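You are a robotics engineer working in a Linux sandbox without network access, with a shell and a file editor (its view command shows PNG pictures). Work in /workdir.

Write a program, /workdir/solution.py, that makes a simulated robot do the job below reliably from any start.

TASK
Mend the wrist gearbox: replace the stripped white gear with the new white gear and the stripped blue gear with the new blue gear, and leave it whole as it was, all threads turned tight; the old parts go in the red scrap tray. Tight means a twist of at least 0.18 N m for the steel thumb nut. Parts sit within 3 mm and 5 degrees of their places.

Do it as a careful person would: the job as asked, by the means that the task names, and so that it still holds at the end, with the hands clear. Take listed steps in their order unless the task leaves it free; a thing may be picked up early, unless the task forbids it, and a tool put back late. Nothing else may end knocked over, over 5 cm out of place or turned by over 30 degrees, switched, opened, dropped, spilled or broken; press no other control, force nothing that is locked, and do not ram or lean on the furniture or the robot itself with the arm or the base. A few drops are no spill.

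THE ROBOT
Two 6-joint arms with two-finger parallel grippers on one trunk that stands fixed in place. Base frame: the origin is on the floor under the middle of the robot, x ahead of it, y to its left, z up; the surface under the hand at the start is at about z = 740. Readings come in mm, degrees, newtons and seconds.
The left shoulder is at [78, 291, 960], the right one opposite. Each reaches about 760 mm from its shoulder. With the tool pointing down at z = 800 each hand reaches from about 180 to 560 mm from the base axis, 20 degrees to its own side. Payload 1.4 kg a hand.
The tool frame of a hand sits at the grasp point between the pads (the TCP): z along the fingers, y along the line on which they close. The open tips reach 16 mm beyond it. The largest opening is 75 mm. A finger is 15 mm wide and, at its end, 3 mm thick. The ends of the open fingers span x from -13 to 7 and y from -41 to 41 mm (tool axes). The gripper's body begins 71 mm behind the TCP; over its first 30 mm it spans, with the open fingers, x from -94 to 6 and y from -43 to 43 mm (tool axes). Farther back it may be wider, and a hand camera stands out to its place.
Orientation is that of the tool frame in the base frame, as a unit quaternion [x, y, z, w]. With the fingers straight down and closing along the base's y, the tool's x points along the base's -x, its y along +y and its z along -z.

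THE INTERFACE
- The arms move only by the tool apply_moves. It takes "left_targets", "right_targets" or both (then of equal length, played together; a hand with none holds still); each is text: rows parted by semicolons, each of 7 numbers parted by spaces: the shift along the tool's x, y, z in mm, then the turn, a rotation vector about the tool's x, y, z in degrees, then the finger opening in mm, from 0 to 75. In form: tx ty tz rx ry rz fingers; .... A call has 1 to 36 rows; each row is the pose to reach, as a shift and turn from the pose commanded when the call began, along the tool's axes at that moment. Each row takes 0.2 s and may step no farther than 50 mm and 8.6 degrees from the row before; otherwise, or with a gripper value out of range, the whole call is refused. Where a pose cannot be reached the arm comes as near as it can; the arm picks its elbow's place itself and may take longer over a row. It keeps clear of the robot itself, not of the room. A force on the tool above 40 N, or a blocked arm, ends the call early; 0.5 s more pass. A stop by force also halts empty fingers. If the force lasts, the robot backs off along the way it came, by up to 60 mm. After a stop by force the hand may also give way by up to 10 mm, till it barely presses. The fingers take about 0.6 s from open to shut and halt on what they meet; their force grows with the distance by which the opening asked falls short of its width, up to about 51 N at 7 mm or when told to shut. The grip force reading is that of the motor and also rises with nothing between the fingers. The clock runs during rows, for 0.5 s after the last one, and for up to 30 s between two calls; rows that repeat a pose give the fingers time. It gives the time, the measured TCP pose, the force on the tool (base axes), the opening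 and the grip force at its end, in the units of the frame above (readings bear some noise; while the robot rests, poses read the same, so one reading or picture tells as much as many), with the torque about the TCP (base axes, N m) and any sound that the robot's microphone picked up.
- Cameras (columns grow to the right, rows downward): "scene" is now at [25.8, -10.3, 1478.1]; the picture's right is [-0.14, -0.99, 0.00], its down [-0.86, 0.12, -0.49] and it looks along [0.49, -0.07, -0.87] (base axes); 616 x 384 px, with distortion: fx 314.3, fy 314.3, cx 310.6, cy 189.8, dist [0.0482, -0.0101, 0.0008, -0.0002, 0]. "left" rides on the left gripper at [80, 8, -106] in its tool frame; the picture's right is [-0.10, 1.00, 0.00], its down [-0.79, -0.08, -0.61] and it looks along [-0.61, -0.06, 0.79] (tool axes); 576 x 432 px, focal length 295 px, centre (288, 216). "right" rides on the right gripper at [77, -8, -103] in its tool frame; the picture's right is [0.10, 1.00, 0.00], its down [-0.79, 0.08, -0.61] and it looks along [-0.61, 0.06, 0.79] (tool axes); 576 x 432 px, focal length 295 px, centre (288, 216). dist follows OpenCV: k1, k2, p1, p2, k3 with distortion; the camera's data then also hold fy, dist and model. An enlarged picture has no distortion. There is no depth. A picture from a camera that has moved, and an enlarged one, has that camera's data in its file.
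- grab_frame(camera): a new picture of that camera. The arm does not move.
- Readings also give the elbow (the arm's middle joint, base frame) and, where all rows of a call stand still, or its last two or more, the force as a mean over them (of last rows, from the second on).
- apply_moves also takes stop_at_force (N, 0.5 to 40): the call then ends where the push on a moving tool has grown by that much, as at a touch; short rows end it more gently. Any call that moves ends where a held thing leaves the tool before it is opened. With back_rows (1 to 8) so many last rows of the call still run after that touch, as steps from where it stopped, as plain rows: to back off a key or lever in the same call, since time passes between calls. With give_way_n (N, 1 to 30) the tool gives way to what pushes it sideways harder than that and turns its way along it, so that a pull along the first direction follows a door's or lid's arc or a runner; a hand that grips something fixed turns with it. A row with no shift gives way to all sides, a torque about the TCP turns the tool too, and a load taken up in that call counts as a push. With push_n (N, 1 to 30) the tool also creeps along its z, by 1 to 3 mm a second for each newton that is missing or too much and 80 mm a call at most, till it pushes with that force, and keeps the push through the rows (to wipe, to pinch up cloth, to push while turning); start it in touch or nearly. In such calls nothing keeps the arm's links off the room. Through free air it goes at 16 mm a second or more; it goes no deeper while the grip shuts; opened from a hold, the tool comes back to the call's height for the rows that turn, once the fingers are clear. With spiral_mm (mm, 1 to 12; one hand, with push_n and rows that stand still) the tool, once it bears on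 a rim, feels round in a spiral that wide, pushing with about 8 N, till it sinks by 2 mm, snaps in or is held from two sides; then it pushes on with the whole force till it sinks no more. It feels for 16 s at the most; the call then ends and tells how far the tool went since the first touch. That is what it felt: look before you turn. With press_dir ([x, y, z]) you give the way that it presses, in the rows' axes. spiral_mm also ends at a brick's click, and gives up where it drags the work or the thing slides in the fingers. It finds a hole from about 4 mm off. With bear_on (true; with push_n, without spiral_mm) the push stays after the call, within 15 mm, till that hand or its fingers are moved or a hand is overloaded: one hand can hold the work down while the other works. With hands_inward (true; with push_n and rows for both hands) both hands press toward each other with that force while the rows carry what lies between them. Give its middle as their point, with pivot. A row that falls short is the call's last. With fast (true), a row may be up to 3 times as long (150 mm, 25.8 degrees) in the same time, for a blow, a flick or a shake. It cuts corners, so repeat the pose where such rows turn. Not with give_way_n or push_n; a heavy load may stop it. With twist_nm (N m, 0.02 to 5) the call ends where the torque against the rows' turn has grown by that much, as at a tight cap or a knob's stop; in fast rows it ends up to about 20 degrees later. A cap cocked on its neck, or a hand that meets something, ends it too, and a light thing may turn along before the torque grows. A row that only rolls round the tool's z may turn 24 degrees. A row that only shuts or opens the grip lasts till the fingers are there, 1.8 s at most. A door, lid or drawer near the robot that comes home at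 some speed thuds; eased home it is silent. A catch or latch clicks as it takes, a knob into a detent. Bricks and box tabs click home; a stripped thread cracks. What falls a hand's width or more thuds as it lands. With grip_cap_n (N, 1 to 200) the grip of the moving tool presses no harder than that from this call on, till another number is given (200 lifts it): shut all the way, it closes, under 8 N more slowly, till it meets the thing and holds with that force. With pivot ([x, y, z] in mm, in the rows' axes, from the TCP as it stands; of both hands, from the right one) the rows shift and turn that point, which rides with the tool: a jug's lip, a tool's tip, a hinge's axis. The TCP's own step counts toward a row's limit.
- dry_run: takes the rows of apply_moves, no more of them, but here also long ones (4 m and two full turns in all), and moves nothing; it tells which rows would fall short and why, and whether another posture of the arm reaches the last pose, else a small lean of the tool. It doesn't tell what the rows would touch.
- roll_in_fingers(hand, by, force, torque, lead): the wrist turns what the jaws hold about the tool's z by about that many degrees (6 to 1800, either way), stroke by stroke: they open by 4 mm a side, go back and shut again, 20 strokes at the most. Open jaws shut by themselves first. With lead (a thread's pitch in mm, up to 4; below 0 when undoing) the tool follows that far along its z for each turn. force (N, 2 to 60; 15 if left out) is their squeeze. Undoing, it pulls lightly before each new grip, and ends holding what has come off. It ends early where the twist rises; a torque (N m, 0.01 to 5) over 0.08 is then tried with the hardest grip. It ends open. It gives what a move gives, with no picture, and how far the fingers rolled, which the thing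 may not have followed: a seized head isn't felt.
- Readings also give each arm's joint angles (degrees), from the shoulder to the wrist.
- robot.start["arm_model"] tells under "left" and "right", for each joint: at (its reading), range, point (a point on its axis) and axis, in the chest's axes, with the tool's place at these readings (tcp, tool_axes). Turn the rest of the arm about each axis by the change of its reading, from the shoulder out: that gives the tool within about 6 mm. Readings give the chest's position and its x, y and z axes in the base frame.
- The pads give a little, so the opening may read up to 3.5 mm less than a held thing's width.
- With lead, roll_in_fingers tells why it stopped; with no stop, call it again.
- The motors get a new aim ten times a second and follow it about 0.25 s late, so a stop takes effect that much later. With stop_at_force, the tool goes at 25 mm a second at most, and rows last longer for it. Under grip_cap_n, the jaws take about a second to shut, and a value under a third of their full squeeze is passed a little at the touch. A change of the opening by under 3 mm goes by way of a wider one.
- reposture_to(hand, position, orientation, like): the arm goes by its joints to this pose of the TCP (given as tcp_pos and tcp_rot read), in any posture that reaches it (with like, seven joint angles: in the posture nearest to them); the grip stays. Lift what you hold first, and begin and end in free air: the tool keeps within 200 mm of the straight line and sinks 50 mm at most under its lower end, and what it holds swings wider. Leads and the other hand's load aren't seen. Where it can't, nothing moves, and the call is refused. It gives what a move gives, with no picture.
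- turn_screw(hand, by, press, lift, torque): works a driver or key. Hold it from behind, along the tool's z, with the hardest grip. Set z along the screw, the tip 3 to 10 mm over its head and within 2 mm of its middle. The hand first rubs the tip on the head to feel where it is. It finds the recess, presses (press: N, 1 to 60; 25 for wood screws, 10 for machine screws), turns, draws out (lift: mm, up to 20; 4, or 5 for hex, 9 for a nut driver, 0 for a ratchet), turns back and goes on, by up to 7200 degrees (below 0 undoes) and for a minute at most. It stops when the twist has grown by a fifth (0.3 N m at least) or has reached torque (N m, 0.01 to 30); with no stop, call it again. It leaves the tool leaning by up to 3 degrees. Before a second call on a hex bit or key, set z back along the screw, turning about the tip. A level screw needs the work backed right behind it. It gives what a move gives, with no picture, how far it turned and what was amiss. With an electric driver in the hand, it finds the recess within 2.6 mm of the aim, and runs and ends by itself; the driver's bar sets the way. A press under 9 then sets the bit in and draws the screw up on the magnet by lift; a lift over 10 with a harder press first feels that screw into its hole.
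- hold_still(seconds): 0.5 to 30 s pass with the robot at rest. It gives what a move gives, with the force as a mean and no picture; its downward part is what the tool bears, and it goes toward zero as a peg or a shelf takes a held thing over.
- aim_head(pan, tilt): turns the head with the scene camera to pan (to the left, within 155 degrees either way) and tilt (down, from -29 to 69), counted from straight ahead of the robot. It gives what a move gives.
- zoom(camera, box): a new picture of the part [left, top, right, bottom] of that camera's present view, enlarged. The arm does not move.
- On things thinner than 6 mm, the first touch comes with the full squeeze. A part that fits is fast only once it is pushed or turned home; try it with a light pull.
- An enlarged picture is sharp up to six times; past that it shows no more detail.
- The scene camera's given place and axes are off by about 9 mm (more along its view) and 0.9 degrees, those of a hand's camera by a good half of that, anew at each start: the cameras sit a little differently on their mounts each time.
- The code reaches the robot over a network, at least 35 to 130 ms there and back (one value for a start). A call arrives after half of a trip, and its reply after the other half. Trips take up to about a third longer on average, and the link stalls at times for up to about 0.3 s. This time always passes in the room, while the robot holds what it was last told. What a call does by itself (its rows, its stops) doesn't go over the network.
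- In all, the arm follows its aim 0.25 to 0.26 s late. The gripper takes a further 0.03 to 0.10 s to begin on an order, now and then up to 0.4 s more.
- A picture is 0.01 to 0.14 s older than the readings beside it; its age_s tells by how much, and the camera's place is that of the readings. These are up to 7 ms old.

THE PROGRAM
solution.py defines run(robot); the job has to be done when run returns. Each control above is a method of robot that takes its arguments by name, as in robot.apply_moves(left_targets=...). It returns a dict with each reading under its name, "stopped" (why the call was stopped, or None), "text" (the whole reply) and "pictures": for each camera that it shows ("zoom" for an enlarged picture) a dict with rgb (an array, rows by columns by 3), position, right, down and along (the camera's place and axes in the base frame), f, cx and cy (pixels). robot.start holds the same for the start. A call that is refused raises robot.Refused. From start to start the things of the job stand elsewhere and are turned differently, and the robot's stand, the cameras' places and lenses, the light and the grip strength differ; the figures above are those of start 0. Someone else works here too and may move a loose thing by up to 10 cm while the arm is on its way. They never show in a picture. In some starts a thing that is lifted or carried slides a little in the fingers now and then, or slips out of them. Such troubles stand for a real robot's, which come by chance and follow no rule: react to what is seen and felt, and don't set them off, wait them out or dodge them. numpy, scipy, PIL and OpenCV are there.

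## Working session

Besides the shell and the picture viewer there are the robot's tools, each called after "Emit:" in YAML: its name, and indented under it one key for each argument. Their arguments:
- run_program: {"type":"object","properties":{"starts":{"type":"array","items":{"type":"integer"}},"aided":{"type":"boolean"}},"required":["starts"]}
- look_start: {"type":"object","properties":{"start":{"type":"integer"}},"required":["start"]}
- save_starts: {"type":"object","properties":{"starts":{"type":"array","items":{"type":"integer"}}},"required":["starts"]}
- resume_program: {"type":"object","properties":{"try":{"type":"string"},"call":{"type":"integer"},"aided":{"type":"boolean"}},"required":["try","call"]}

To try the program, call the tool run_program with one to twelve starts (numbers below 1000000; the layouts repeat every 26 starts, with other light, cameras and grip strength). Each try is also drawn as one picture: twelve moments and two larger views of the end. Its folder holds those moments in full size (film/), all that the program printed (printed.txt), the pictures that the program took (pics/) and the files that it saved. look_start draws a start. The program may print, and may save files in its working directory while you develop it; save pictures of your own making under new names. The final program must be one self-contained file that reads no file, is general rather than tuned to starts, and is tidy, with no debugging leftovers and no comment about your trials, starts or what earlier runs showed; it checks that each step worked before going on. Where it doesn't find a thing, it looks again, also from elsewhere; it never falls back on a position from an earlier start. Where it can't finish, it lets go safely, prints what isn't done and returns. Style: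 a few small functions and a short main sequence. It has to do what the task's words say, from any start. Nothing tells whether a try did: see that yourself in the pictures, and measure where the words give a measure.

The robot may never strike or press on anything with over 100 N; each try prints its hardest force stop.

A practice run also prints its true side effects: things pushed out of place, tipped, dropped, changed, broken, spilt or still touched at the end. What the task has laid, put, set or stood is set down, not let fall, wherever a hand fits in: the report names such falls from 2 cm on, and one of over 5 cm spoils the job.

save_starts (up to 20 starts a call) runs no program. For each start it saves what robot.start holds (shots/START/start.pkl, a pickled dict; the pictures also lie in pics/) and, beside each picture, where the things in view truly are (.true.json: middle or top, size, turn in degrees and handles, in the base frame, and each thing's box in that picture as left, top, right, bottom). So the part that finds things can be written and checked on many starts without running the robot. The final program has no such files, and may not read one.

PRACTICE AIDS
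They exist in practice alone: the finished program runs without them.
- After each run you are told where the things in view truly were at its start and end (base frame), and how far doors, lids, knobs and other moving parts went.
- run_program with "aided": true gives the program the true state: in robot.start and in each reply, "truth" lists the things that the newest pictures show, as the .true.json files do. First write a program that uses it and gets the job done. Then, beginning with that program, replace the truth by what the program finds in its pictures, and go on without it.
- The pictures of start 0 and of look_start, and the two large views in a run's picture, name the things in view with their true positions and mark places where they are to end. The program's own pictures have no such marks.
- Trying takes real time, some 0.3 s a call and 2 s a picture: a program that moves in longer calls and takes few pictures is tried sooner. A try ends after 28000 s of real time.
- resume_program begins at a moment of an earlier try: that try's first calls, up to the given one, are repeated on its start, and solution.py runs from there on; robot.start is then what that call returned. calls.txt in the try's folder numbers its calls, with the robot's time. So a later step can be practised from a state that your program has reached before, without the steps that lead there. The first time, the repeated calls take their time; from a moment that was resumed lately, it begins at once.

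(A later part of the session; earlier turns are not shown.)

```bash
cd /workdir; R=runs/012_start0; cut -c1-135 $R/log.txt | grep -v -E '^turned|^[0-9]+\.[0-9]+$' ; grep -E '^turned' $R/log.txt | cut -c1-110| sed -n '1,3p;18,22p'; grep -E '^[0-9]+\.[0-9]+$' $R/log.txt | head -3
```

```text
over           t 196 tip [389.1 126.4 756.1] lag [-0.9 -3.7  1.6] F [-0.2 -0.4  1.8] Mz 0.01 open 24.7 50.8 | 
touch          t 198 tip [389.1 127.4 747.7] lag [0. 0. 0.] F [-0.2  0.   2.9] Mz 0.0 open 24.7 51.0 | stopped in row 5 (left hand): th
[([388.0, 128.0, 747.0], -104.0, 0), ([490.0, -38.0, 835.0], -90.0, 0)]
  locate a spread 5.0 score 0.47 moved [-0.4  1.3 -1.7  0.3  0.2  0. ] left [-0.1 -0.2  0.1  0.1 -0.  -0. ]
  locate b spread 6.1 score 0.85 moved [ 0.3  0.2  0.7 -0.  -0.   0.1] left [-0.1  0.6  0.5  0.  -0.1 -0. ]
above          t 206 tip [489.3 -38.1 851.3] lag [-1.1  0.6  1.5] F [-3.7  2.3 -0.4] Mz -0.01 open 43.7 0.1 | 
at             t 208 tip [488.6 -36.9 835.5] lag [-1.4  1.1  1. ] F [ 1.9 -0.8  0.6] Mz -0.03 open 43.7 0.0 | 
pull           t 298 tip [487.6 -37.8 839.9] lag [0. 0. 0.] F [ 3.1 -5.6  2. ] Mz -0.02 open 24.8 51.4 | stopped in row 1 (left hand): 
pull           t 304 tip [488.  -38.6 840.2] lag [0. 0. 0.] F [ 4.3 -4.1  1.4] Mz -0.03 open 24.8 51.0 | stopped in row 1 (left hand): 
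pull           t 309 tip [489.4 -38.7 847.8] lag [-0.5 -0.4 -0.8] F [-1.6  2.2 -1.9] Mz -0.02 open 24.3 50.7 | 
2200
over           t 313 tip [390.2  81.3 755.9] lag [0.2 1.3 1.4] F [-1.1  0.7  1.1] Mz 0.02 open 24.3 50.8 | 
touch          t 315 tip [390.4  80.4 747.9] lag [0. 0. 0.] F [-0.4  0.1  2.3] Mz -0.01 open 24.3 51.3 | stopped in row 5 (left hand): 
[([388.0, 128.0, 747.0], -104.0, 0), ([392.0, 82.0, 747.0], -96.0, 0)]
  locate c spread 2.5 score 0.79 moved [ 0.5  0.5  0.3 -0.  -0.   0.2] left [-0.   0.   0.3  0.1  0.   0. ]
  locate d spread 2.3 score 0.79 moved [-0.1 -0.2  0.1 -0.  -0.  -0. ] left [ 0.  -0.   0.1  0.   0.  -0. ]
above          t 322 tip [491.3  50.  836.2] lag [1.7 0.4 1.9] F [-0.3 -1.1  0.9] Mz 0.02 open 50.2 0.0 | 
at             t 324 tip [490.8  51.  821.7] lag [0.7 1.  1.2] F [ 0.5 -0.5  1.2] Mz 0.01 open 50.2 0.1 | 
shut           t 325 tip [490.4  51.  821.2] lag [0.4 1.  0.7] F [-3.   1.4 -0.7] Mz -0.02 open 29.7 51.0 | 
lift           t 326 tip [490.2  51.  825.3] lag [ 0.2  1.  -2.2] F [-0.3 -0.6 -2.2] Mz 0.0 open 29.7 51.4 | 
[([490.0, 50.0, 827.0], -90.0, 0)]
lift           t 327 tip [488.6  49.8 832.7] lag [-1.5  0.  -1.8] F [ 2.5 -0.5 -2. ] Mz -0.01 open 29.7 51.8 | 
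[([489.0, 51.0, 834.0], -90.0, 0)]
lift           t 329 tip [489.4  50.6 838.9] lag [-0.7  0.8 -2.6] F [-0.7  1.  -3.3] Mz -0.02 open 29.7 51.2 | 
[([490.0, 50.0, 841.0], -90.0, 0)]
lift           t 330 tip [488.8  49.8 843.9] lag [-1.3  0.1 -4.6] F [-3.3  1.3 -3.4] Mz 0.05 open 29.7 50.7 | 
[([490.0, 50.0, 846.0], -90.0, 0)]
over           t 334 tip [339.6  50.7 749.3] lag [-0.4  0.7  0.4] F [-0.3 -0.8  0.1] Mz 0.03 open 29.7 50.9 | 
touch          t 336 tip [339.8  51.  744.3] lag [0. 0. 0.] F [-1.9  0.6  1.4] Mz 0.02 open 29.7 51.1 | stopped in row 4 (left hand): t
[([340.0, 51.0, 744.0], -90.0, 0)]
at             t 359 tip [491.9  17.1 810.7] lag [ 1.8 -1.2  1.7] F [-0.6 -0.1  2.5] Mz -0.04 open 39.8 0.1 | 
shut           t 360 tip [491.5  18.1 810.6] lag [ 1.5 -0.2  1.6] F [-1.   0.8  2. ] Mz 0.03 open 22.9 51.0 | 
lift           t 361 tip [491.2  17.1 821.8] lag [ 1.1 -1.1 -2.2] F [ 0.1  1.1 -1.8] Mz -0.01 open 22.9 51.0 | 
lift           t 362 tip [491.1  16.7 835.8] lag [ 1.  -1.3 -3.1] F [-0.1 -0.5 -2.6] Mz -0.01 open 22.9 50.6 | 
lift           t 364 tip [488.   18.8 849.7] lag [-2.   0.9 -4.2] F [ 1.3 -0.2 -2.3] Mz -0.02 open 22.9 50.6 | 
[([487.0, 21.0, 847.0], -90.0, 1)]
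over           t 368 tip [429.6 -68.2 757.6] lag [-0.5  1.8 -0.5] F [-0.2 -1.   0.7] Mz 0.05 open 22.9 51.0 | 
touch          t 369 tip [430.1 -69.5 752.8] lag [0. 0. 0.] F [-0.4  0.9  0.2] Mz 0.0 open 22.7 50.3 | stopped in row 5 (left hand): th
[([429.0, -67.0, 750.0], -111.0, 0)]
at             t 376 tip [491.4  49.2 810. ] lag [ 1.4 -0.6  1. ] F [-0.9  0.5  1.4] Mz -0.03 open 23.8 0.0 | 
shut           t 378 tip [491.7  48.4 810.4] lag [ 1.7 -1.4  1.4] F [-0.1  0.7  1.4] Mz -0.01 open 11.2 50.9 | 
lift           t 379 tip [491.4  48.5 823. ] lag [ 1.3 -1.1 -0.9] F [-2.   0.6 -1.6] Mz 0.0 open 11.2 50.7 | 
lift           t 380 tip [492.   48.8 836.6] lag [ 2.  -0.7 -2.2] F [-0.1 -1.1 -2.6] Mz -0.02 open 11.2 50.5 | 
lift           t 381 tip [490.7  49.3 850.7] lag [ 0.6 -0.  -3.1] F [ 0.3  0.3 -1. ] Mz 0.01 open 11.2 50.4 | 
[([489.0, 51.0, 844.0], -88.0, 0)]
over           t 386 tip [ 400.7 -131.9  767.2] lag [ 0.6 -1.9 -0.7] F [ 0.  -0.7  0.8] Mz -0.01 open 11.2 51.0 | 
touch          t 387 tip [ 399.9 -131.   762.5] lag [0. 0. 0.] F [ 1.8 -2.5 -0.3] Mz 0.05 open 11.2 51.0 | stopped in row 4 (left hand)
[([398.0, -128.0, 755.0], -108.0, 0)]
at             t 395 tip [489.6  81.7 807.6] lag [-0.4  0.2  1.7] F [0.2 1.1 0.6] Mz 0.0 open 24.1 0.1 | 
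shut           t 396 tip [489.3  80.9 806.7] lag [-0.6 -0.6  0.8] F [-2.5  1.4  0.7] Mz -0.01 open 11.5 50.8 | 
lift           t 397 tip [489.6  81.7 819.5] lag [-0.3  0.4 -1.4] F [ 0.6 -0.4 -0.9] Mz -0.03 open 11.5 50.9 | 
lift           t 399 tip [489.8  82.  835.1] lag [-0.2  0.9 -0.7] F [ 0.2  0.5 -1.6] Mz 0.0 open 11.5 51.0 | 
lift           t 400 tip [490.1  81.5 850.1] lag [ 0.1  0.6 -0.6] F [ 0.  -0.6 -1.4] Mz 0.04 open 11.5 50.5 | 
[([490.0, 82.0, 843.0], -91.0, 0)]
over           t 405 tip [ 339.7 -130.9  776.2] lag [-0.3 -0.8  3.3] F [0.  0.  1.2] Mz 0.0 open 11.3 50.7 | 
touch          t 406 tip [ 340.8 -129.9  767.9] lag [0. 0. 0.] F [-3.   3.1 -0.4] Mz 0.02 open 11.3 50.3 | stopped in row 5 (left hand)
[([341.0, -129.0, 759.0], -110.0, 0)]
turned         t 211 tip [487.7 -38.1 836. ] lag [-2.2  0.1  1.2] F [-3.4  4.   0.6] Mz 0.01 open 24.8 50.5 | 
turned         t 215 tip [488.4 -38.8 837.1] lag [-1.6 -0.7  2. ] F [ 6.2 -6.5  2.7] Mz -0.05 open 24.5 51.2 |
turned         t 220 tip [487.3 -38.6 837. ] lag [-2.7 -0.4  1.6] F [-2.2  2.5  0. ] Mz -0.04 open 24.5 51.7 |
turned         t 288 tip [488.  -37.5 839.8] lag [-1.8  0.7  0.3] F [-0.5  1.6 -1.6] Mz 0.0 open 24.7 50.6 | 
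turned         t 293 tip [487.8 -37.7 840.9] lag [-2.1  0.4  1.1] F [ 4.  -5.3  3.2] Mz -0.05 open 24.1 50.8 |
turned         t 297 tip [487.6 -37.6 839.4] lag [-2.3  0.5 -0.6] F [-3.1  3.3  0. ] Mz -0.07 open 24.8 50.6 |
turned         t 303 tip [488.8 -38.2 839.6] lag [-1.  -0.2 -0.8] F [-4.5  4.9  0.8] Mz -0.07 open 24.8 51.0 |
turned         t 308 tip [488.6 -38.2 841.1] lag [-1.3 -0.1  0.4] F [-0.7  0.6  0.7] Mz -0.05 open 24.3 50.9 |
7.629444360733032
7.890776634216309
8.847887754440308
```

```bash
cd /workdir; ls; ls dev; wc -l dev/*.py; cat dev/kin.py; cat dev/vis.py
```

```text
dev
pics
runs
shots
solution.py
start0
tab.py
P.pkl
__pycache__
armfit.py
base.py
boxfit.py
bundle.py
cams.py
fingfit.py
fit0.py
fit1.py
geo.py
hand.py
kin.py
model.py
poses.pkl
t.png
t2.png
tile.py
vis.py
   32 dev/armfit.py
   37 dev/base.py
   78 dev/boxfit.py
   24 dev/bundle.py
   12 dev/cams.py
   70 dev/fingfit.py
   20 dev/fit0.py
   38 dev/fit1.py
   26 dev/geo.py
  128 dev/hand.py
   52 dev/kin.py
   18 dev/model.py
   15 dev/tile.py
  133 dev/vis.py
  683 total
import numpy as np, pickle
from scipy.spatial.transform import Rotation as Rot
from scipy.optimize import least_squares
IDX=[0,1,3,4,5,6]
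def rv(v): return Rot.from_rotvec(v).as_matrix()
class Kin:
    def __init__(s,m,chest=(0,0,960)):
        s.at=np.array(m['at'])[IDX]; s.rng=np.array(m['range'])[IDX]
        s.pt=np.array(m['point'])[IDX]+chest; s.ax=np.array(m['axis'])[IDX]; s.ax/=np.linalg.norm(s.ax,axis=1)[:,None]
        s.tcp=np.array(m['tcp'])+chest; s.R=Rot.from_matrix(np.array(m['tool_axes']).T).as_matrix()
    def fk(s,q,jac=False):
        R=np.eye(3);t=np.zeros(3);A=[];P=[]
        Rs=rv(s.ax*np.radians(np.asarray(q)-s.at)[:,None])
        for i in range(6):
            A.append(R@s.ax[i]);P.append(R@s.pt[i]+t)
            t=t+R@(s.pt[i]-Rs[i]@s.pt[i]);R=R@Rs[i]
        p=R@s.tcp+t
        if jac:
            A=np.array(A);P=np.array(P)
            return p,R@s.R,np.vstack([np.cross(A,p-P).T,A.T]),P
        return p,R@s.R
    def ik(s,p,R,q0=None):
        q=np.array(s.at if q0 is None else q0,float)
        for i in range(60):
            pp,RR,J,_=s.fk(q,True)
            e=np.r_[p-pp,200*Rot.from_matrix(R@RR.T).as_rotvec()]
            if np.linalg.norm(e)<0.05: break
            J=J*np.array([1,1,1,200,200,200])[:,None]
            d=np.degrees(np.linalg.solve(J.T@J+25*np.eye(6),J.T@e))
            d*=min(1,15/np.abs(d).max())
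            q=np.clip(q+d,s.rng[:,0],s.rng[:,1])
        return q,np.linalg.norm(e)
DOWN=np.diag([-1.,1,-1])
def ori(yaw,tilt=0):
    "yaw: heading of the tool's -x; tilt: fingers lean toward that heading"
    return rv([0,0,np.radians(yaw)])@rv([0,-np.radians(tilt),0])@DOWN
def load(s=0):
    d=pickle.load(open(f'/workdir/shots/{s}/start.pkl','rb'))
    return {h:Kin(d['arm_model'][h]) for h in ('left','right')}
if __name__=='__main__':
    K=load()
    np.set_printoptions(precision=0,suppress=True,linewidth=200)
    for y in (138,82,50,18,-12,-38,-70):
      for z in (835,900):
        print('y',y,'z',z)
        for tilt in (0,10,20,30):
            s=''
            for yaw in range(-150,121,15):
                q,e=K['left'].ik(np.array([490,y,z]),ori(yaw,tilt))
                s+=f'{q[2]:4.0f}' if e<1 else '   .'
            print(f'  {tilt:3d}',s)
    print('     ',''.join(f'{y:4d}' for y in range(-150,121,15)))
import numpy as np, cv2
from scipy.spatial.transform import Rotation as Rot
UP=np.array([0,0,1.])
def unit(v): return v/np.linalg.norm(v,axis=-1,keepdims=True)
def pose(p=(0,0,0),R=np.eye(3)):
    T=np.eye(4);T[:3,:3]=R;T[:3,3]=p;return T
def turn(deg): return Rot.from_rotvec(deg,degrees=True).as_matrix()
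def apply(T,P): return np.asarray(P,float)@T[:3,:3].T+T[:3,3]
inv=np.linalg.inv
def campose(p): return pose(p['position'],Rot.from_matrix(np.array([p['right'],p['down'],p['along']]).T).as_matrix())

class View:
    def __init__(s,pic):
        s.rgb=pic['rgb'];s.f=pic['f'];s.c=np.array([pic['cx'],pic['cy']])-0.5
        s.size=np.array(s.rgb.shape[1::-1])
        s.img=cv2.GaussianBlur(s.rgb.astype(np.float32),(0,0),0.8)
    def project(s,P): return P[...,:2]/np.maximum(P[...,2:],1)*s.f+s.c
    def sample(s,uv):
        uv=uv.astype(np.float32)
        return cv2.remap(s.img,uv[...,0],uv[...,1],cv2.INTER_LINEAR,borderMode=cv2.BORDER_REPLICATE)

def line(a,b,step=2.,tag=0):
    a,b=np.array(a,float),np.array(b,float);n=max(2,int(np.linalg.norm(b-a)/step))
    t=(np.arange(n)[:,None]+.5)/n
    return np.c_[a+t*(b-a),np.tile(unit(b-a),(n,1))]
def ring(c,r,step=2.):
    n=max(10,int(2*np.pi*r/step));a=np.arange(n)*2*np.pi/n
    return np.c_[np.c_[np.cos(a),np.sin(a),0*a]*r+c,-np.sin(a),np.cos(a),0*a]
def flanks(eye,x,y,r,z0,z1,r1=None,step=2.):
    d=np.r_[eye[:2]-[x,y],0];L=np.linalg.norm(d);d/=L;s=np.cross(UP,d)
    r1=r if r1 is None else r1
    k=np.clip((r+(r1-r)*(eye[2]-z0)/(z1-z0))/L,-1,1)
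    return np.vstack([line([x,y,z0]+r*n,[x,y,z1]+r1*n,step) for n in (k*d+np.sqrt(1-k*k)*s,k*d-np.sqrt(1-k*k)*s)])
def hidden(P,eye,cyls=(),boxes=(),eps=.25):
    d=eye-P;d=np.where(np.abs(d)<1e-6,1e-6,d);h=np.zeros(len(P),bool)
    for x,y,r,z0,z1 in cyls:
        t=np.sort((np.array([z0+eps,z1-eps])-P[:,2:])/d[:,2:],1).clip(0,1)
        o=P[:,:2]-[x,y];k=np.clip(-(o*d[:,:2]).sum(1)/(d[:,:2]**2).sum(1),t[:,0],t[:,1])
        h|=(t[:,1]>t[:,0])&(np.linalg.norm(o+k[:,None]*d[:,:2],axis=1)<r-eps)
    for lo,hi in boxes:
        a=(np.array(lo)+eps-P)/d;b=(np.array(hi)-eps-P)/d
        h|=np.minimum(a,b).max(1).clip(0)<np.maximum(a,b).min(1).clip(max=1)
    return h
def box_edges(lo,hi,step=2.):
    E=[]
    for ax in range(3):
        o=[i for i in range(3) if i!=ax]
        for u in (lo,hi):
            for v in (lo,hi):
                a=np.array(lo,float);a[o[0]]=u[o[0]];a[o[1]]=v[o[1]];b=a.copy();b[ax]=hi[ax];E.append(line(a,b,step))
    return np.vstack(E)

def candidates(view,T,E,reach):
    P=apply(T,E[:,:3]);uv=view.project(P)
    t=unit(view.project(P+0.05*E[:,3:6]@T[:3,:3].T)-uv+1e-12);n=t[:,::-1]*[1,-1]
    ok=(P[:,2]>20)&(uv>3).all(1)&(uv<view.size-4).all(1)
    idx=np.flatnonzero(ok)
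    uv,t,n=uv[ok],t[ok],n[ok]
    if not len(uv): return idx,uv,n,np.zeros((0,1)),np.zeros((0,1))
    k=np.arange(-reach-2,reach+3)
    prof=sum(view.sample(uv[:,None]+k[:,None]*n[:,None]+a*t[:,None]) for a in (-2,-1,0,1,2))/5
    g=np.linalg.norm(prof[:,2:]-prof[:,:-2],axis=2)
    a,b,c=g[:,:-2],g[:,1:-1],g[:,2:]
    peak=(b>a)&(b>=c)
    off=k[2:-2]+np.where(peak,0.5*(a-c)/np.minimum(a-2*b+c,-1e-9),0)
    b=b/(prof[:,2:-2].mean(2)+25)
    return idx,uv,n,off,peak*b**2/(b**2+0.06**2)

def fit(views,model,T0,srot,spos,start=8,centre=(0,0,0),final=0.7):
    """T: object -> camera. prior: rotation about the camera (deg), shift (mm)"""
    T=T0.copy();x=np.zeros(6)
    W=inv(srot) if spos is None else np.diag(1/np.r_[np.ones(3)*np.radians(srot),np.ones(3)*spos]**2)
    piv=np.array(centre,float)
    sig=start
    while True:
        E=model(inv(T)[:3,3])
        C=[(v,*candidates(v,T,E,int(2.5*sig*max(1,v.f/views[0].f*.6))+2)) for v in views]
        for it in range(4):
            H=W.copy();g=-W@x;hits=[];res=[]
            for v,idx,uv,n,off,s in C:
                if not len(idx): continue
                sg=max(final,sig*v.f/views[0].f*(1 if v is views[0] else .6))
                P=apply(T,E[idx,:3]);d=off-((v.project(P)-uv)*n).sum(1)[:,None]
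                w=s*np.exp(-.5*(d/sg)**2);j=w.argmax(1);i=np.arange(len(j));d=d[i,j];w=w[i,j]
                N=np.c_[n,-(n*P[:,:2]).sum(1)/P[:,2]]*(v.f/P[:,2:])
                J=np.c_[np.cross(P-piv,N),N]
                ww=w/(sg*sg*4)
                H+=J.T@(J*ww[:,None]);g+=J.T@(ww*d);hits.append(w);res.append((v,idx,d,w))
            dx=np.linalg.solve(H,g);x+=dx
            T=pose(piv+dx[3:])@pose(R=Rot.from_rotvec(dx[:3]).as_matrix())@pose(-piv)@T
        if sig<=final: break
        sig=max(final,sig*.6)
    return T,(np.concatenate(hits).mean() if hits else 0),dict(res=res,E=E,cov=inv(H))

def edge_maps(view,shrink):
    im=cv2.GaussianBlur(np.log(view.img+25),(0,0),.4*shrink)
    gx,gy=cv2.Sobel(im,-1,1,0)/4,cv2.Sobel(im,-1,0,1)/4
    xx,xy,yy=[(a*b).sum(2) for a,b in((gx,gx),(gx,gy),(gy,gy))]
    m=xx+yy;k=1/(m+0.06**2)
    out=[]
    for a in np.arange(12)*np.pi/12:
        c=((xx-yy)*np.cos(2*a)+2*xy*np.sin(2*a)).clip(0)
        e=(c/(m+1e-9))**4*m*k
        e=cv2.resize(e.astype(np.float32),None,fx=1/shrink,fy=1/shrink,interpolation=cv2.INTER_AREA)
        out.append(cv2.GaussianBlur(e,(0,0),.8)-cv2.blur(e,(13,13))*.7)
    return np.array(out)
def search(view,model,T0,reach=40,rolls=(-4,-2,0,2,4),scales=(.94,1,1.06),shrink=2,keep=4):
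    r=reach//shrink;M=np.pad(edge_maps(view,shrink),((0,0),(r,r),(r,r)))
    win=np.lib.stride_tricks.sliding_window_view(M,(2*r+1,2*r+1),(1,2))
    E=model(inv(T0)[:3,3]);c=apply(T0,E[:,:3]).mean(0);out=[]
    for a in rolls:
        for s in scales:
            T=pose(c*(1/s-1))@pose(R=turn(unit(c)*a))@T0
            P=apply(T,E[:,:3]);uv=view.project(P);t=view.project(P+.05*E[:,3:6]@T[:3,:3].T)-uv
            ok=(uv>0).all(1)&(uv<view.size-2*shrink).all(1)
            b=np.round(np.arctan2(-t[ok,0],t[ok,1])/np.pi*12).astype(int)%12
            ij=np.round((uv[ok]+.5)/shrink-.5).astype(int)
            S=win[b,ij[:,1],ij[:,0]].sum(0)
            v,u=np.unravel_index(S.argmax(),S.shape)
            to=unit(c/c[2]+np.r_[(np.array([u,v])-r)*shrink/view.f,0])
            out.append((S.max(),pose(R=Rot.from_rotvec(np.cross(unit(c),to)).as_matrix())@T))
    out.sort(key=lambda o:-o[0])
    return [o[1] for o in out[:keep]]
def draw(view,T,E,scale=2,info=None,gamma=.7):
    im=cv2.resize((255*(view.rgb/255.)**gamma).astype(np.uint8),None,fx=scale,fy=scale,interpolation=cv2.INTER_CUBIC)
    uv=(view.project(apply(T,E[:,:3]))+.5)*scale-.5
    w=np.ones(len(E))
    if info:
        for v,idx,d,ww in info['res']:
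            if v is view: w[idx]=ww
    for (u,v),k in zip(uv,w):
        if abs(u)<1e4 and abs(v)<1e4: cv2.circle(im,(int(u*16),int(v*16)),14,(int(255*(1-k)),int(255*k),0),-1,cv2.LINE_AA,4)
    return im
```

```bash
cd /workdir; cat dev/hand.py; cat dev/model.py; cat solution.py; ls runs; ls runs/012_start0 runs/012_start0/pics | head -120
```

```text
import numpy as np, cv2, pickle, os
from scipy.spatial.transform import Rotation as Rot
from vis import *
import kin
np.set_printoptions(precision=1,suppress=True,linewidth=200)
LOG=open('log.txt','a')
def log(*a): print(*a,file=LOG,flush=True)
IDX=kin.IDX
DOWN=np.diag([-1.,1,-1])
def rotvec(R): return Rot.from_matrix(R).as_rotvec(degrees=True)
def aim(p,yaw,tilt):
    "pose of the tool whose finger ends are at p"
    return pose(p,turn([0,0,yaw])@turn([0,-tilt,0])@DOWN)@pose((0,0,-16))
def nudge(T,d): return pose(T[:3,3]+d[:3],turn(d[3:])@T[:3,:3])
def gap(A,B): return np.r_[A[:3,3]-B[:3,3],rotvec(A[:3,:3]@B[:3,:3].T)]
def about(p,deg): return pose(p)@pose(R=turn(deg))@pose(-np.asarray(p,float))
FV=np.array([[5.7,0,16],[-5.2,.05,16.1],[-19.6,.15,-.1],[-45,2,-29],[5.9,3.05,15],[6,7.67,-11],[6.2,16.6,-32.7]])
def finger_model(g):
    E=np.vstack([line(FV[a],FV[b],1.5) for a,b in((0,1),(1,2),(2,3),(4,5),(5,6))]+[line(FV[0]+[0,.2,0],FV[0]+[0,1,0],.2)])
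    E[:,1]+=g/2
    return np.vstack([E,E*[1,-1,1,1,-1,1]])
def finger_boxes(g): return
def behind_fingers(P,eye,g):
    "P, eye in tool frame"
    h=np.zeros(len(P),bool)
    pr=lambda Q:((Q-eye)@np.array([[0,1,0],[-.79,0,-.61]]).T/((Q-eye)@[-.61,0,.79]).clip(1)[:,None]).astype(np.float32)
    uv=pr(P)
    from scipy.spatial import Delaunay
    for s in(-1,1):
        for V in (np.vstack([FV[[0,1,2,4,5]]+[0,-.7,1],FV[[4,5]]+[0,1,1]]),np.vstack([FV[[2,3,5,6]]+[0,-.7,0],FV[[5,6]]+[0,1.5,0],[[6,34,-62],[-70,0,-62]]])):
            h|=Delaunay(pr((V+[0,g/2,0])*[1,s,1])).find_simplex(uv)>=0
    return h|(uv[:,1]>.5)
SD=np.r_[[.7,1,1,2,2,2.5],[15,15,8,.3,.3,1],[.4]*3,[.5,.5,.5],[.13,.05,.05,.1,.12,.15]]
class Hand:
    def __init__(s,robot,name):
        s.robot=robot;s.name=name;s.side=1 if name=='left' else -1;s.kin=kin.load()[name]
        s.r=robot.start;s.cmd=s.read();s.grip=75
        k=s.side
        s.mount=pose([79.5,7.6*k,-105.3],Rot.from_matrix(np.array([[-.0965*k,.9953,0],[-.787,-.0765*k,-.612],[-.609,-.059*k,.791]]).T).as_matrix())
        s.x=np.zeros(len(SD));s.P=np.diag(SD**2);s.qlook=s.q()
    def __getstate__(s): return {k:v for k,v in s.__dict__.items() if k not in('robot',)}
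    def get(s,k): return np.array(s.r[s.name+'_'+k])
    def q(s): return s.get('joint angles')[IDX]
    def read(s): return pose(s.get('tcp_pos'),Rot.from_quat(s.get('tcp_rot')).as_matrix())
    def show(s,tag=''):
        T=s.now();log(f"{tag:14s} t {s.r['clock']:.0f} tip",apply(T,[0,0,16]),'lag',gap(s.read(),s.cmd)[:3],'F',s.get('ft_force'),'Mz',s.get('moment')[2],'open',s.get('opening'),s.get('finger_force'),'|',s.r['stopped'] or '',*[f'{k}: {v}' for k,v in s.r.items() if 'sound' in k or 'heard' in k])
    def sens(s,q):
        p,R,J,_=s.kin.fk(q,True);Jd=np.vstack([J[:3]*np.pi/180,J[3:]])
        B=np.eye(6);B[:3,3:]=np.cross(np.eye(3),p-[490,0,800]).T*np.pi/180
        return np.hstack([Jd,B,np.zeros((6,3)),Jd[:,1:4]*(-J[2,1:4]/300),Jd])
    def now(s): return nudge(s.read(),s.sens(s.q())@s.x)
    def camera(s): return s.now()@s.mount@pose(R=turn(s.x[12:15]))
    def to_read(s,T):
        q,_=s.kin.ik(T[:3,3],T[:3,:3],s.q())
        C=nudge(T,-s.sens(q)@s.x)
        q,_=s.kin.ik(C[:3,3],C[:3,:3],q)
        return nudge(T,-s.sens(q)@s.x)
    def play(s,cmds,grips,**kw):
        rows=[]
        for C,g in zip(cmds,grips):
            D=inv(s.cmd)@C;rows.append(' '.join(f'{v:.2f}' for v in [*D[:3,3],*rotvec(D[:3,:3]),g]))
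        s.r=s.robot.apply_moves(**{s.name+'_targets':';'.join(rows)},**kw)
        s.cmd=s.read() if s.r['stopped'] else cmds[-1];s.grip=grips[-1]
        return s.r['stopped']
    def line_to(s,C,step=30,rest=0,grip=None,**kw):
        d=gap(C,s.cmd);n=int(max(1,np.ceil(np.linalg.norm(d[:3])/step),np.ceil(np.linalg.norm(d[3:])/8)))
        cm=[nudge(s.cmd,d*min(1,k/n)) for k in range(1,n+1+rest)]
        return s.play(cm,[s.grip if grip is None else grip]*len(cm),**kw)
    def go(s,T,**kw): return s.line_to(s.to_read(T),**kw)
    def shift(s,d,**kw): return s.line_to(nudge(s.cmd,np.r_[d,0,0,0][:6]),**kw)
    def repost(s,T):
        s.r=s.robot.reposture_to(hand=s.name,position=list(map(float,T[:3,3])),orientation=list(Rot.from_matrix(T[:3,:3]).as_quat()));s.cmd=T
    def wide(s): 
        r=s.robot.grab_frame(camera=s.name);s.truth=r.get('truth');return View(r['pictures'][s.name])
    def zoom(s,P,mag):
        c=apply(inv(s.camera()),P);half=np.array([288,216])/mag
        uv=np.clip(c[:2]/c[2]*295.2+[288,216],half,[576,432]-half)
        r=s.robot.zoom(camera=s.name,box=[int(v) for v in np.r_[uv-half,uv+half]]);s.truth=r.get('truth')
        return View(r['pictures']['zoom'])
    def calibrate(s):
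        s.shift([0,0,0],grip=50,rest=2)
        v=s.zoom(apply(s.now(),[0,0,0]),2.5);E=finger_model(s.get('opening'));m=lambda eye:E
        c=[fit([v],m,T,.4,8,6,apply(T,[0,0,0]),.8) for T in search(v,m,inv(s.mount),70,(0,),(.9,.95,1,1.05,1.1),keep=2)]
        T=max(c,key=lambda c:c[1])[0]
        T,sc,info=fit([v],m,pose(T[:3,3],inv(s.mount)[:3,:3]),.4,8,6,T[:3,3],.8)
        log('fingers',round(sc,2),gap(inv(T),s.mount));s.mount=inv(T)
    def masked(s,model,obj):
        K=inv(s.now())@obj;g=s.get('opening')
        def m(eye):
            E=model(eye);return E[~behind_fingers(apply(K,E[:,:3]),s.mount[:3,3],g)]
        return m
    def locate(s,model,G,zoom=None,tag=None):
        "look at the gearbox and update the arm's error model"
        q=s.q();a=np.exp(-np.abs(q-s.qlook)/.3-.3);s.qlook=q
        A=np.r_[np.ones(18),a];s.x*=A;s.P=s.P*np.outer(A,A)+np.diag(SD**2*(1-A**2))
        vs=[s.wide()]+([s.zoom(*zoom)] if zoom else [])
        C=s.camera();T0=inv(C)@G;Rc=C[:3,:3].T
        # sensitivity of the object's pose in the camera frame (rot about the camera in rad, shift)
        S=s.sens(q);S[:3]+=np.cross(S[3:].T,C[:3,3]-s.now()[:3,3]).T*np.pi/180
        Hm=-np.vstack([Rc@S[3:]*np.pi/180,Rc@S[:3]]);Hm[:3,12:15]=-np.eye(3)*np.pi/180
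        floor=np.diag(np.r_[[np.radians(.08)]*3,[.2]*3]**2)
        cov=Hm@s.P@Hm.T+floor
        m=s.masked(model,G)
        c=apply(T0,[0,0,70]);Jp=np.c_[np.cross(np.eye(3),c).T,np.eye(3)];spread=np.sqrt(np.trace((Jp@cov@Jp.T)[:2,:2]))*295/c[2]
        if spread>6:
            cand=[]
            for T in search(vs[0],m,T0,int(min(70,12+2.5*spread)),keep=3):
                for a in(-4,-2,0,2,4):
                    cand.append(fit(vs[:1],m,T@about((0,0,80),[0,a,0]),3,8,3))
            T=max(cand,key=lambda c:c[1])[0];T,sc,info=fit(vs,m,T,3,8,1.5)
            D=T@inv(T0);z=np.r_[np.radians(rotvec(D[:3,:3])),D[:3,3]];Rn=info['cov']*9+floor
            Kg=s.P@Hm.T@inv(Hm@s.P@Hm.T+Rn)
        else:
            T,sc,info=fit(vs,m,T0,cov*4,None,max(2,spread))
            D=T@inv(T0);z=np.r_[np.radians(rotvec(D[:3,:3])),D[:3,3]];Rn=info['cov']*4+floor*.25
            Kg=s.P@Hm.T@inv(Hm@s.P@Hm.T+Rn)
        before=s.now()
        if sc>.4: s.x+=Kg@z;s.P-=Kg@Hm@s.P
        log('  locate',tag,'spread %.1f score %.2f'%(spread,sc),'moved',gap(s.now(),before),'left',gap(G@inv(T),s.camera()))
        if tag: cv2.imwrite(f'dbg_{tag}.png',draw(vs[-1],T,info['E'],1.5,info)[...,::-1])
        s.views=vs
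        return sc
def save(name,*objs): pickle.dump(objs,open(name+'.pkl','wb'))
def restore(robot,path):
    objs=pickle.load(open(path,'rb'))
    for o in objs:
        if isinstance(o,Hand): o.robot=robot;o.r=robot.start if 'clock' in robot.start else o.r
    return objs
from vis import *
def box_model(bar=True,nuts=(-1,1)):
    def m(eye):
        E=[];cyl=[];boxes=[((-27,-101,2),(29,101,39))]
        if bar:
            B=((-14.9,-101.9,80),(14.9,101.9,88));E+=[box_edges(*B,3)];boxes+=[B]
            E+=[ring((0,y,88),3.5) for y in(-31.5,0,31.5)]
        for s in(-1,1):
            y=88*s
            if s in nuts:
                E+=[ring((0,y,103),12.95),ring((0,y,92.7),12.95),ring((0,y,103),3.1)];cyl+=[(0,y,12.95,92.7,103)]
            E+=[flanks(eye,0,y,7,40,80),line((-10,s*123.7,5.5),(10,s*123.7,5.5)),ring((0,s*114,8.5),4.55)]
            cyl+=[(0,y,7,40,80)]
        L=[(-30.4,10.2,6),(-30.4,-71,6),(-30.4,-71,26.3),(-30.4,10.2,26.3)]
        if eye[0]<-70: E+=[line(L[i-1],L[i],2.5) for i in range(4)]
        E=np.vstack(E)
        return E[~hidden(E[:,:3],eye,cyl,boxes)]
    return m
import sys,os,time
sys.path.insert(0,'/workdir/dev')
from hand import *
from model import *
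def tr(H,n): return [(t['centre'],t['yaw'],t['tilt']) for t in H.truth if n in t['name'] and 'centre' in t]
def setdown(H,p,yaw,tilt,op,h=880):
    H.go(aim([p[0],p[1],h],yaw,tilt));H.go(aim(np.array(p)+[0,0,8],yaw,tilt));H.show('over')
    H.shift([0,0,-14],stop_at_force=8,step=3);H.show('touch')
    H.shift([0,0,0],grip=op);H.shift([0,0,25]);H.wide();H.zoom(p,3);H.go(aim([p[0],p[1],h],yaw,tilt))
def run(robot):
    H,G,N,mid=restore(robot,'/workdir/runs/011_start0/s2.pkl')
    H.cmd=H.read()
    shots=[]
    def shoot(tag,poses):
        for p,yaw,tilt in poses:
            H.go(aim(apply(G,p),yaw,tilt),rest=1,grip=60)
            v=[H.wide(),H.zoom(apply(G,[0,p[1],70]),2.5)]
            shots.append((tag,inv(H.camera())@G,[dict(rgb=a.rgb,f=a.f,cx=a.c[0]+.5,cy=a.c[1]+.5) for a in v],inv(H.now())@G,H.mount))
        pickle.dump(shots,open('shots.pkl','wb'))
    H.shift([0,0,20])
    setdown(H,[390,130,740+6.5],-20,22,44);log(tr(H,'nut'))
    m=box_model(nuts=(-1,))
    N=apply(G,[0,-88,94.5]);t=28;y0,y1=-90,10
    H.go(aim(N+[0,0,40],-40,t));H.locate(m,G,(N,2),'a')
    H.go(aim(N+[0,0,14],y0,t),rest=1);H.locate(m,G,(N,2),'b');H.show('above')
    H.go(aim(N,y0,t),rest=1,step=5);H.show('at')
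    a=0
    while a<2600:
        t0=time.time()
        cm=[H.to_read(aim(N+[0,0,(a+b)/360],y0+b,t)) for b in np.r_[0,np.linspace(0,100,7),100]]
        H.play(cm,[0]*len(cm),fast=True);H.show('turned');a+=100
        if a>=2000:
            H.shift([0,0,8],stop_at_force=10);H.show('pull')
            if not H.r['stopped']: break
        cm=[H.to_read(aim(N+[0,0,a/360],y1-b,t)) for b in (0,25,50,75,100)]
        H.play(cm,[40]*len(cm),fast=True);log(time.time()-t0)
    H.shift([0,0,30]);log(a)
    setdown(H,[390,80,740+6.5],-20,22,44);log(tr(H,'nut'))
    m=box_model(nuts=())
    B=apply(G,[0,0,80.5])
    H.go(aim(B+[0,0,50],-90,20),grip=50);H.locate(m,G,(B,2),'c')
    H.go(aim(B+[0,0,14],-90,20),rest=1);H.locate(m,G,(B,2),'d');H.show('above')
    H.go(aim(B,-90,20),rest=1,step=5);H.show('at')
    H.shift([0,0,0],grip=0);H.show('shut');save('s3',H,G)
    for k in range(4):
        H.shift([0,0,7],stop_at_force=20,step=4);H.show('lift');H.wide();log(tr(H,'bar'))
    H.shift([0,0,20]);H.wide()
    setdown(H,[340,50,741],-90,20,50);log(tr(H,'bar'))
    P=[((-20,0,130),0,22),((0,60,120),-30,22),((0,-40,120),-30,25),((0,31,110),20,22),((0,0,115),-90,20),((-40,0,150),-60,15)]
    shoot('gears',P);save('s4',H,G)
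    for name,y,z,op,dest in(('brass',-31.5,69,40,[430,-70,750]),('stripped blue',0,69,24,[400,-130,760]),('stripped white',31.5,66,24,[340,-130,765])):
        B=apply(G,[0,y,z])
        H.go(aim(B+[0,0,30],-20,22),grip=op);H.go(aim(B,-20,22),step=5,rest=1);H.show('at');H.zoom(B,3)
        H.shift([0,0,0],grip=0);H.show('shut')
        for k in range(3):
            H.shift([0,0,15],stop_at_force=20,step=5);H.show('lift')
        H.zoom(apply(H.now(),[0,0,20]),2.5);log(tr(H,name))
        H.shift([0,0,25])
        setdown(H,dest,-40,22,op);log(tr(H,name))
    shoot('bare',P+[((0,88,115),-20,22),((0,-88,115),-30,26),((0,31,125),0,22)]);save('s5',H,G)
002_start1
004_start0
005_start0
006_start0
007_start0
008_start0
008_start2
008_start7
009_start0
009_start2
009_start7
010_start0
011_start0
012_start0
runs/012_start0:
calls.txt
dbg_a.png
dbg_b.png
dbg_c.png
dbg_d.png
film
film.png
log.txt
pics
printed.txt
s3.pkl
s4.pkl
s5.pkl
shots.pkl
solution.py

runs/012_start0/pics:
148_left.json
148_left.png
156_left.json
156_left.png
157_zoom.json
157_zoom.png
160_left.json
160_left.png
161_zoom.json
161_zoom.png
163_left.json
163_left.png
164_zoom.json
164_zoom.png
226_left.json
226_left.png
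227_zoom.json
227_zoom.png
230_left.json
230_left.png
231_zoom.json
231_zoom.png
234_left.json
234_left.png
235_zoom.json
235_zoom.png
239_left.json
239_left.png
241_left.json
241_left.png
243_left.json
243_left.png
245_left.json
245_left.png
247_left.json
247_left.png
253_left.json
253_left.png
254_zoom.json
254_zoom.png
258_left.json
258_left.png
259_zoom.json
259_zoom.png
261_left.json
261_left.png
262_zoom.json
262_zoom.png
264_left.json
264_left.png
265_zoom.json
265_zoom.png
267_left.json
267_left.png
268_zoom.json
268_zoom.png
270_left.json
270_left.png
271_zoom.json
271_zoom.png
273_left.json
273_left.png
274_zoom.json
274_zoom.png
277_zoom.json
277_zoom.png
283_zoom.json
283_zoom.png
290_left.json
290_left.png
291_zoom.json
291_zoom.png
295_zoom.json
295_zoom.png
301_zoom.json
301_zoom.png
308_left.json
308_left.png
309_zoom.json
309_zoom.png
313_zoom.json
313_zoom.png
318_zoom.json
318_zoom.png
326_left.json
326_left.png
327_zoom.json
327_zoom.png
330_left.json
330_left.png
331_zoom.json
331_zoom.png
333_left.json
333_left.png
334_zoom.json
334_zoom.png
336_left.json
336_left.png
337_zoom.json
337_zoom.png
339_left.json
339_left.png
```

```bash
cd /workdir; cat dev/tile.py; P=runs/012_start0/pics; ls $P | tail -14; python3 dev/tile.py /tmp/a.png 3 1 $P/258_left.png $P/261_left.png $P/264_left.png $P/259_zoom.png $P/262_zoom.png $P/265_zoom.png $P/268_zoom.png $P/271_zoom.png $P/274_zoom.png; python3 dev/tile.py /tmp/b.png 3 1 $P/330_left.png $P/333_left.png $P/336_left.png $P/331_zoom.png $P/334_zoom.png $P/337_zoom.png $P/340_zoom.png $P/343_zoom.png $P/346_zoom.png
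```

```text
import sys
from PIL import Image, ImageDraw
def tile(files,out,cols=2,scale=1.0,label=True):
    ims=[Image.open(f).convert('RGB') if isinstance(f,str) else Image.fromarray(f) for f in files]
    ims=[i.resize((int(i.width*scale),int(i.height*scale)),Image.LANCZOS) for i in ims]
    w=max(i.width for i in ims);h=max(i.height for i in ims)
    rows=(len(ims)+cols-1)//cols
    o=Image.new('RGB',(w*cols,h*rows))
    for k,i in enumerate(ims):
        if label and isinstance(files[k],str):
            ImageDraw.Draw(i).text((2,2),'/'.join(files[k].split('/')[-3::2]),fill=(255,255,0))
        o.paste(i,((k%cols)*w,(k//cols)*h))
    o.save(out)
if __name__=='__main__':
    tile(sys.argv[4:],sys.argv[1],int(sys.argv[2]),float(sys.argv[3]))
347_zoom.json
347_zoom.png
349_left.json
349_left.png
350_zoom.json
350_zoom.png
352_left.json
352_left.png
353_zoom.json
353_zoom.png
355_left.json
355_left.png
356_zoom.json
356_zoom.pngTraceback (most recent call last):
  File "/workdir/dev/tile.py", line 15, in <module>
    tile(sys.argv[4:],sys.argv[1],int(sys.argv[2]),float(sys.argv[3]))
    ~~~~^^^^^^^^^^^^^^^^^^^^^^^^^^^^^^^^^^^^^^^^^^^^^^^^^^^^^^^^^^^^^^
  File "/workdir/dev/tile.py", line 4, in tile
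    ims=[Image.open(f).convert('RGB') if isinstance(f,str) else Image.fromarray(f) for f in files]
         ~~~~~~~~~~^^^
    fp = builtins.open(filename, "rb")
FileNotFoundError: [Errno 2] No such file or directory: 'runs/012_start0/pics/343_zoom.png'
```

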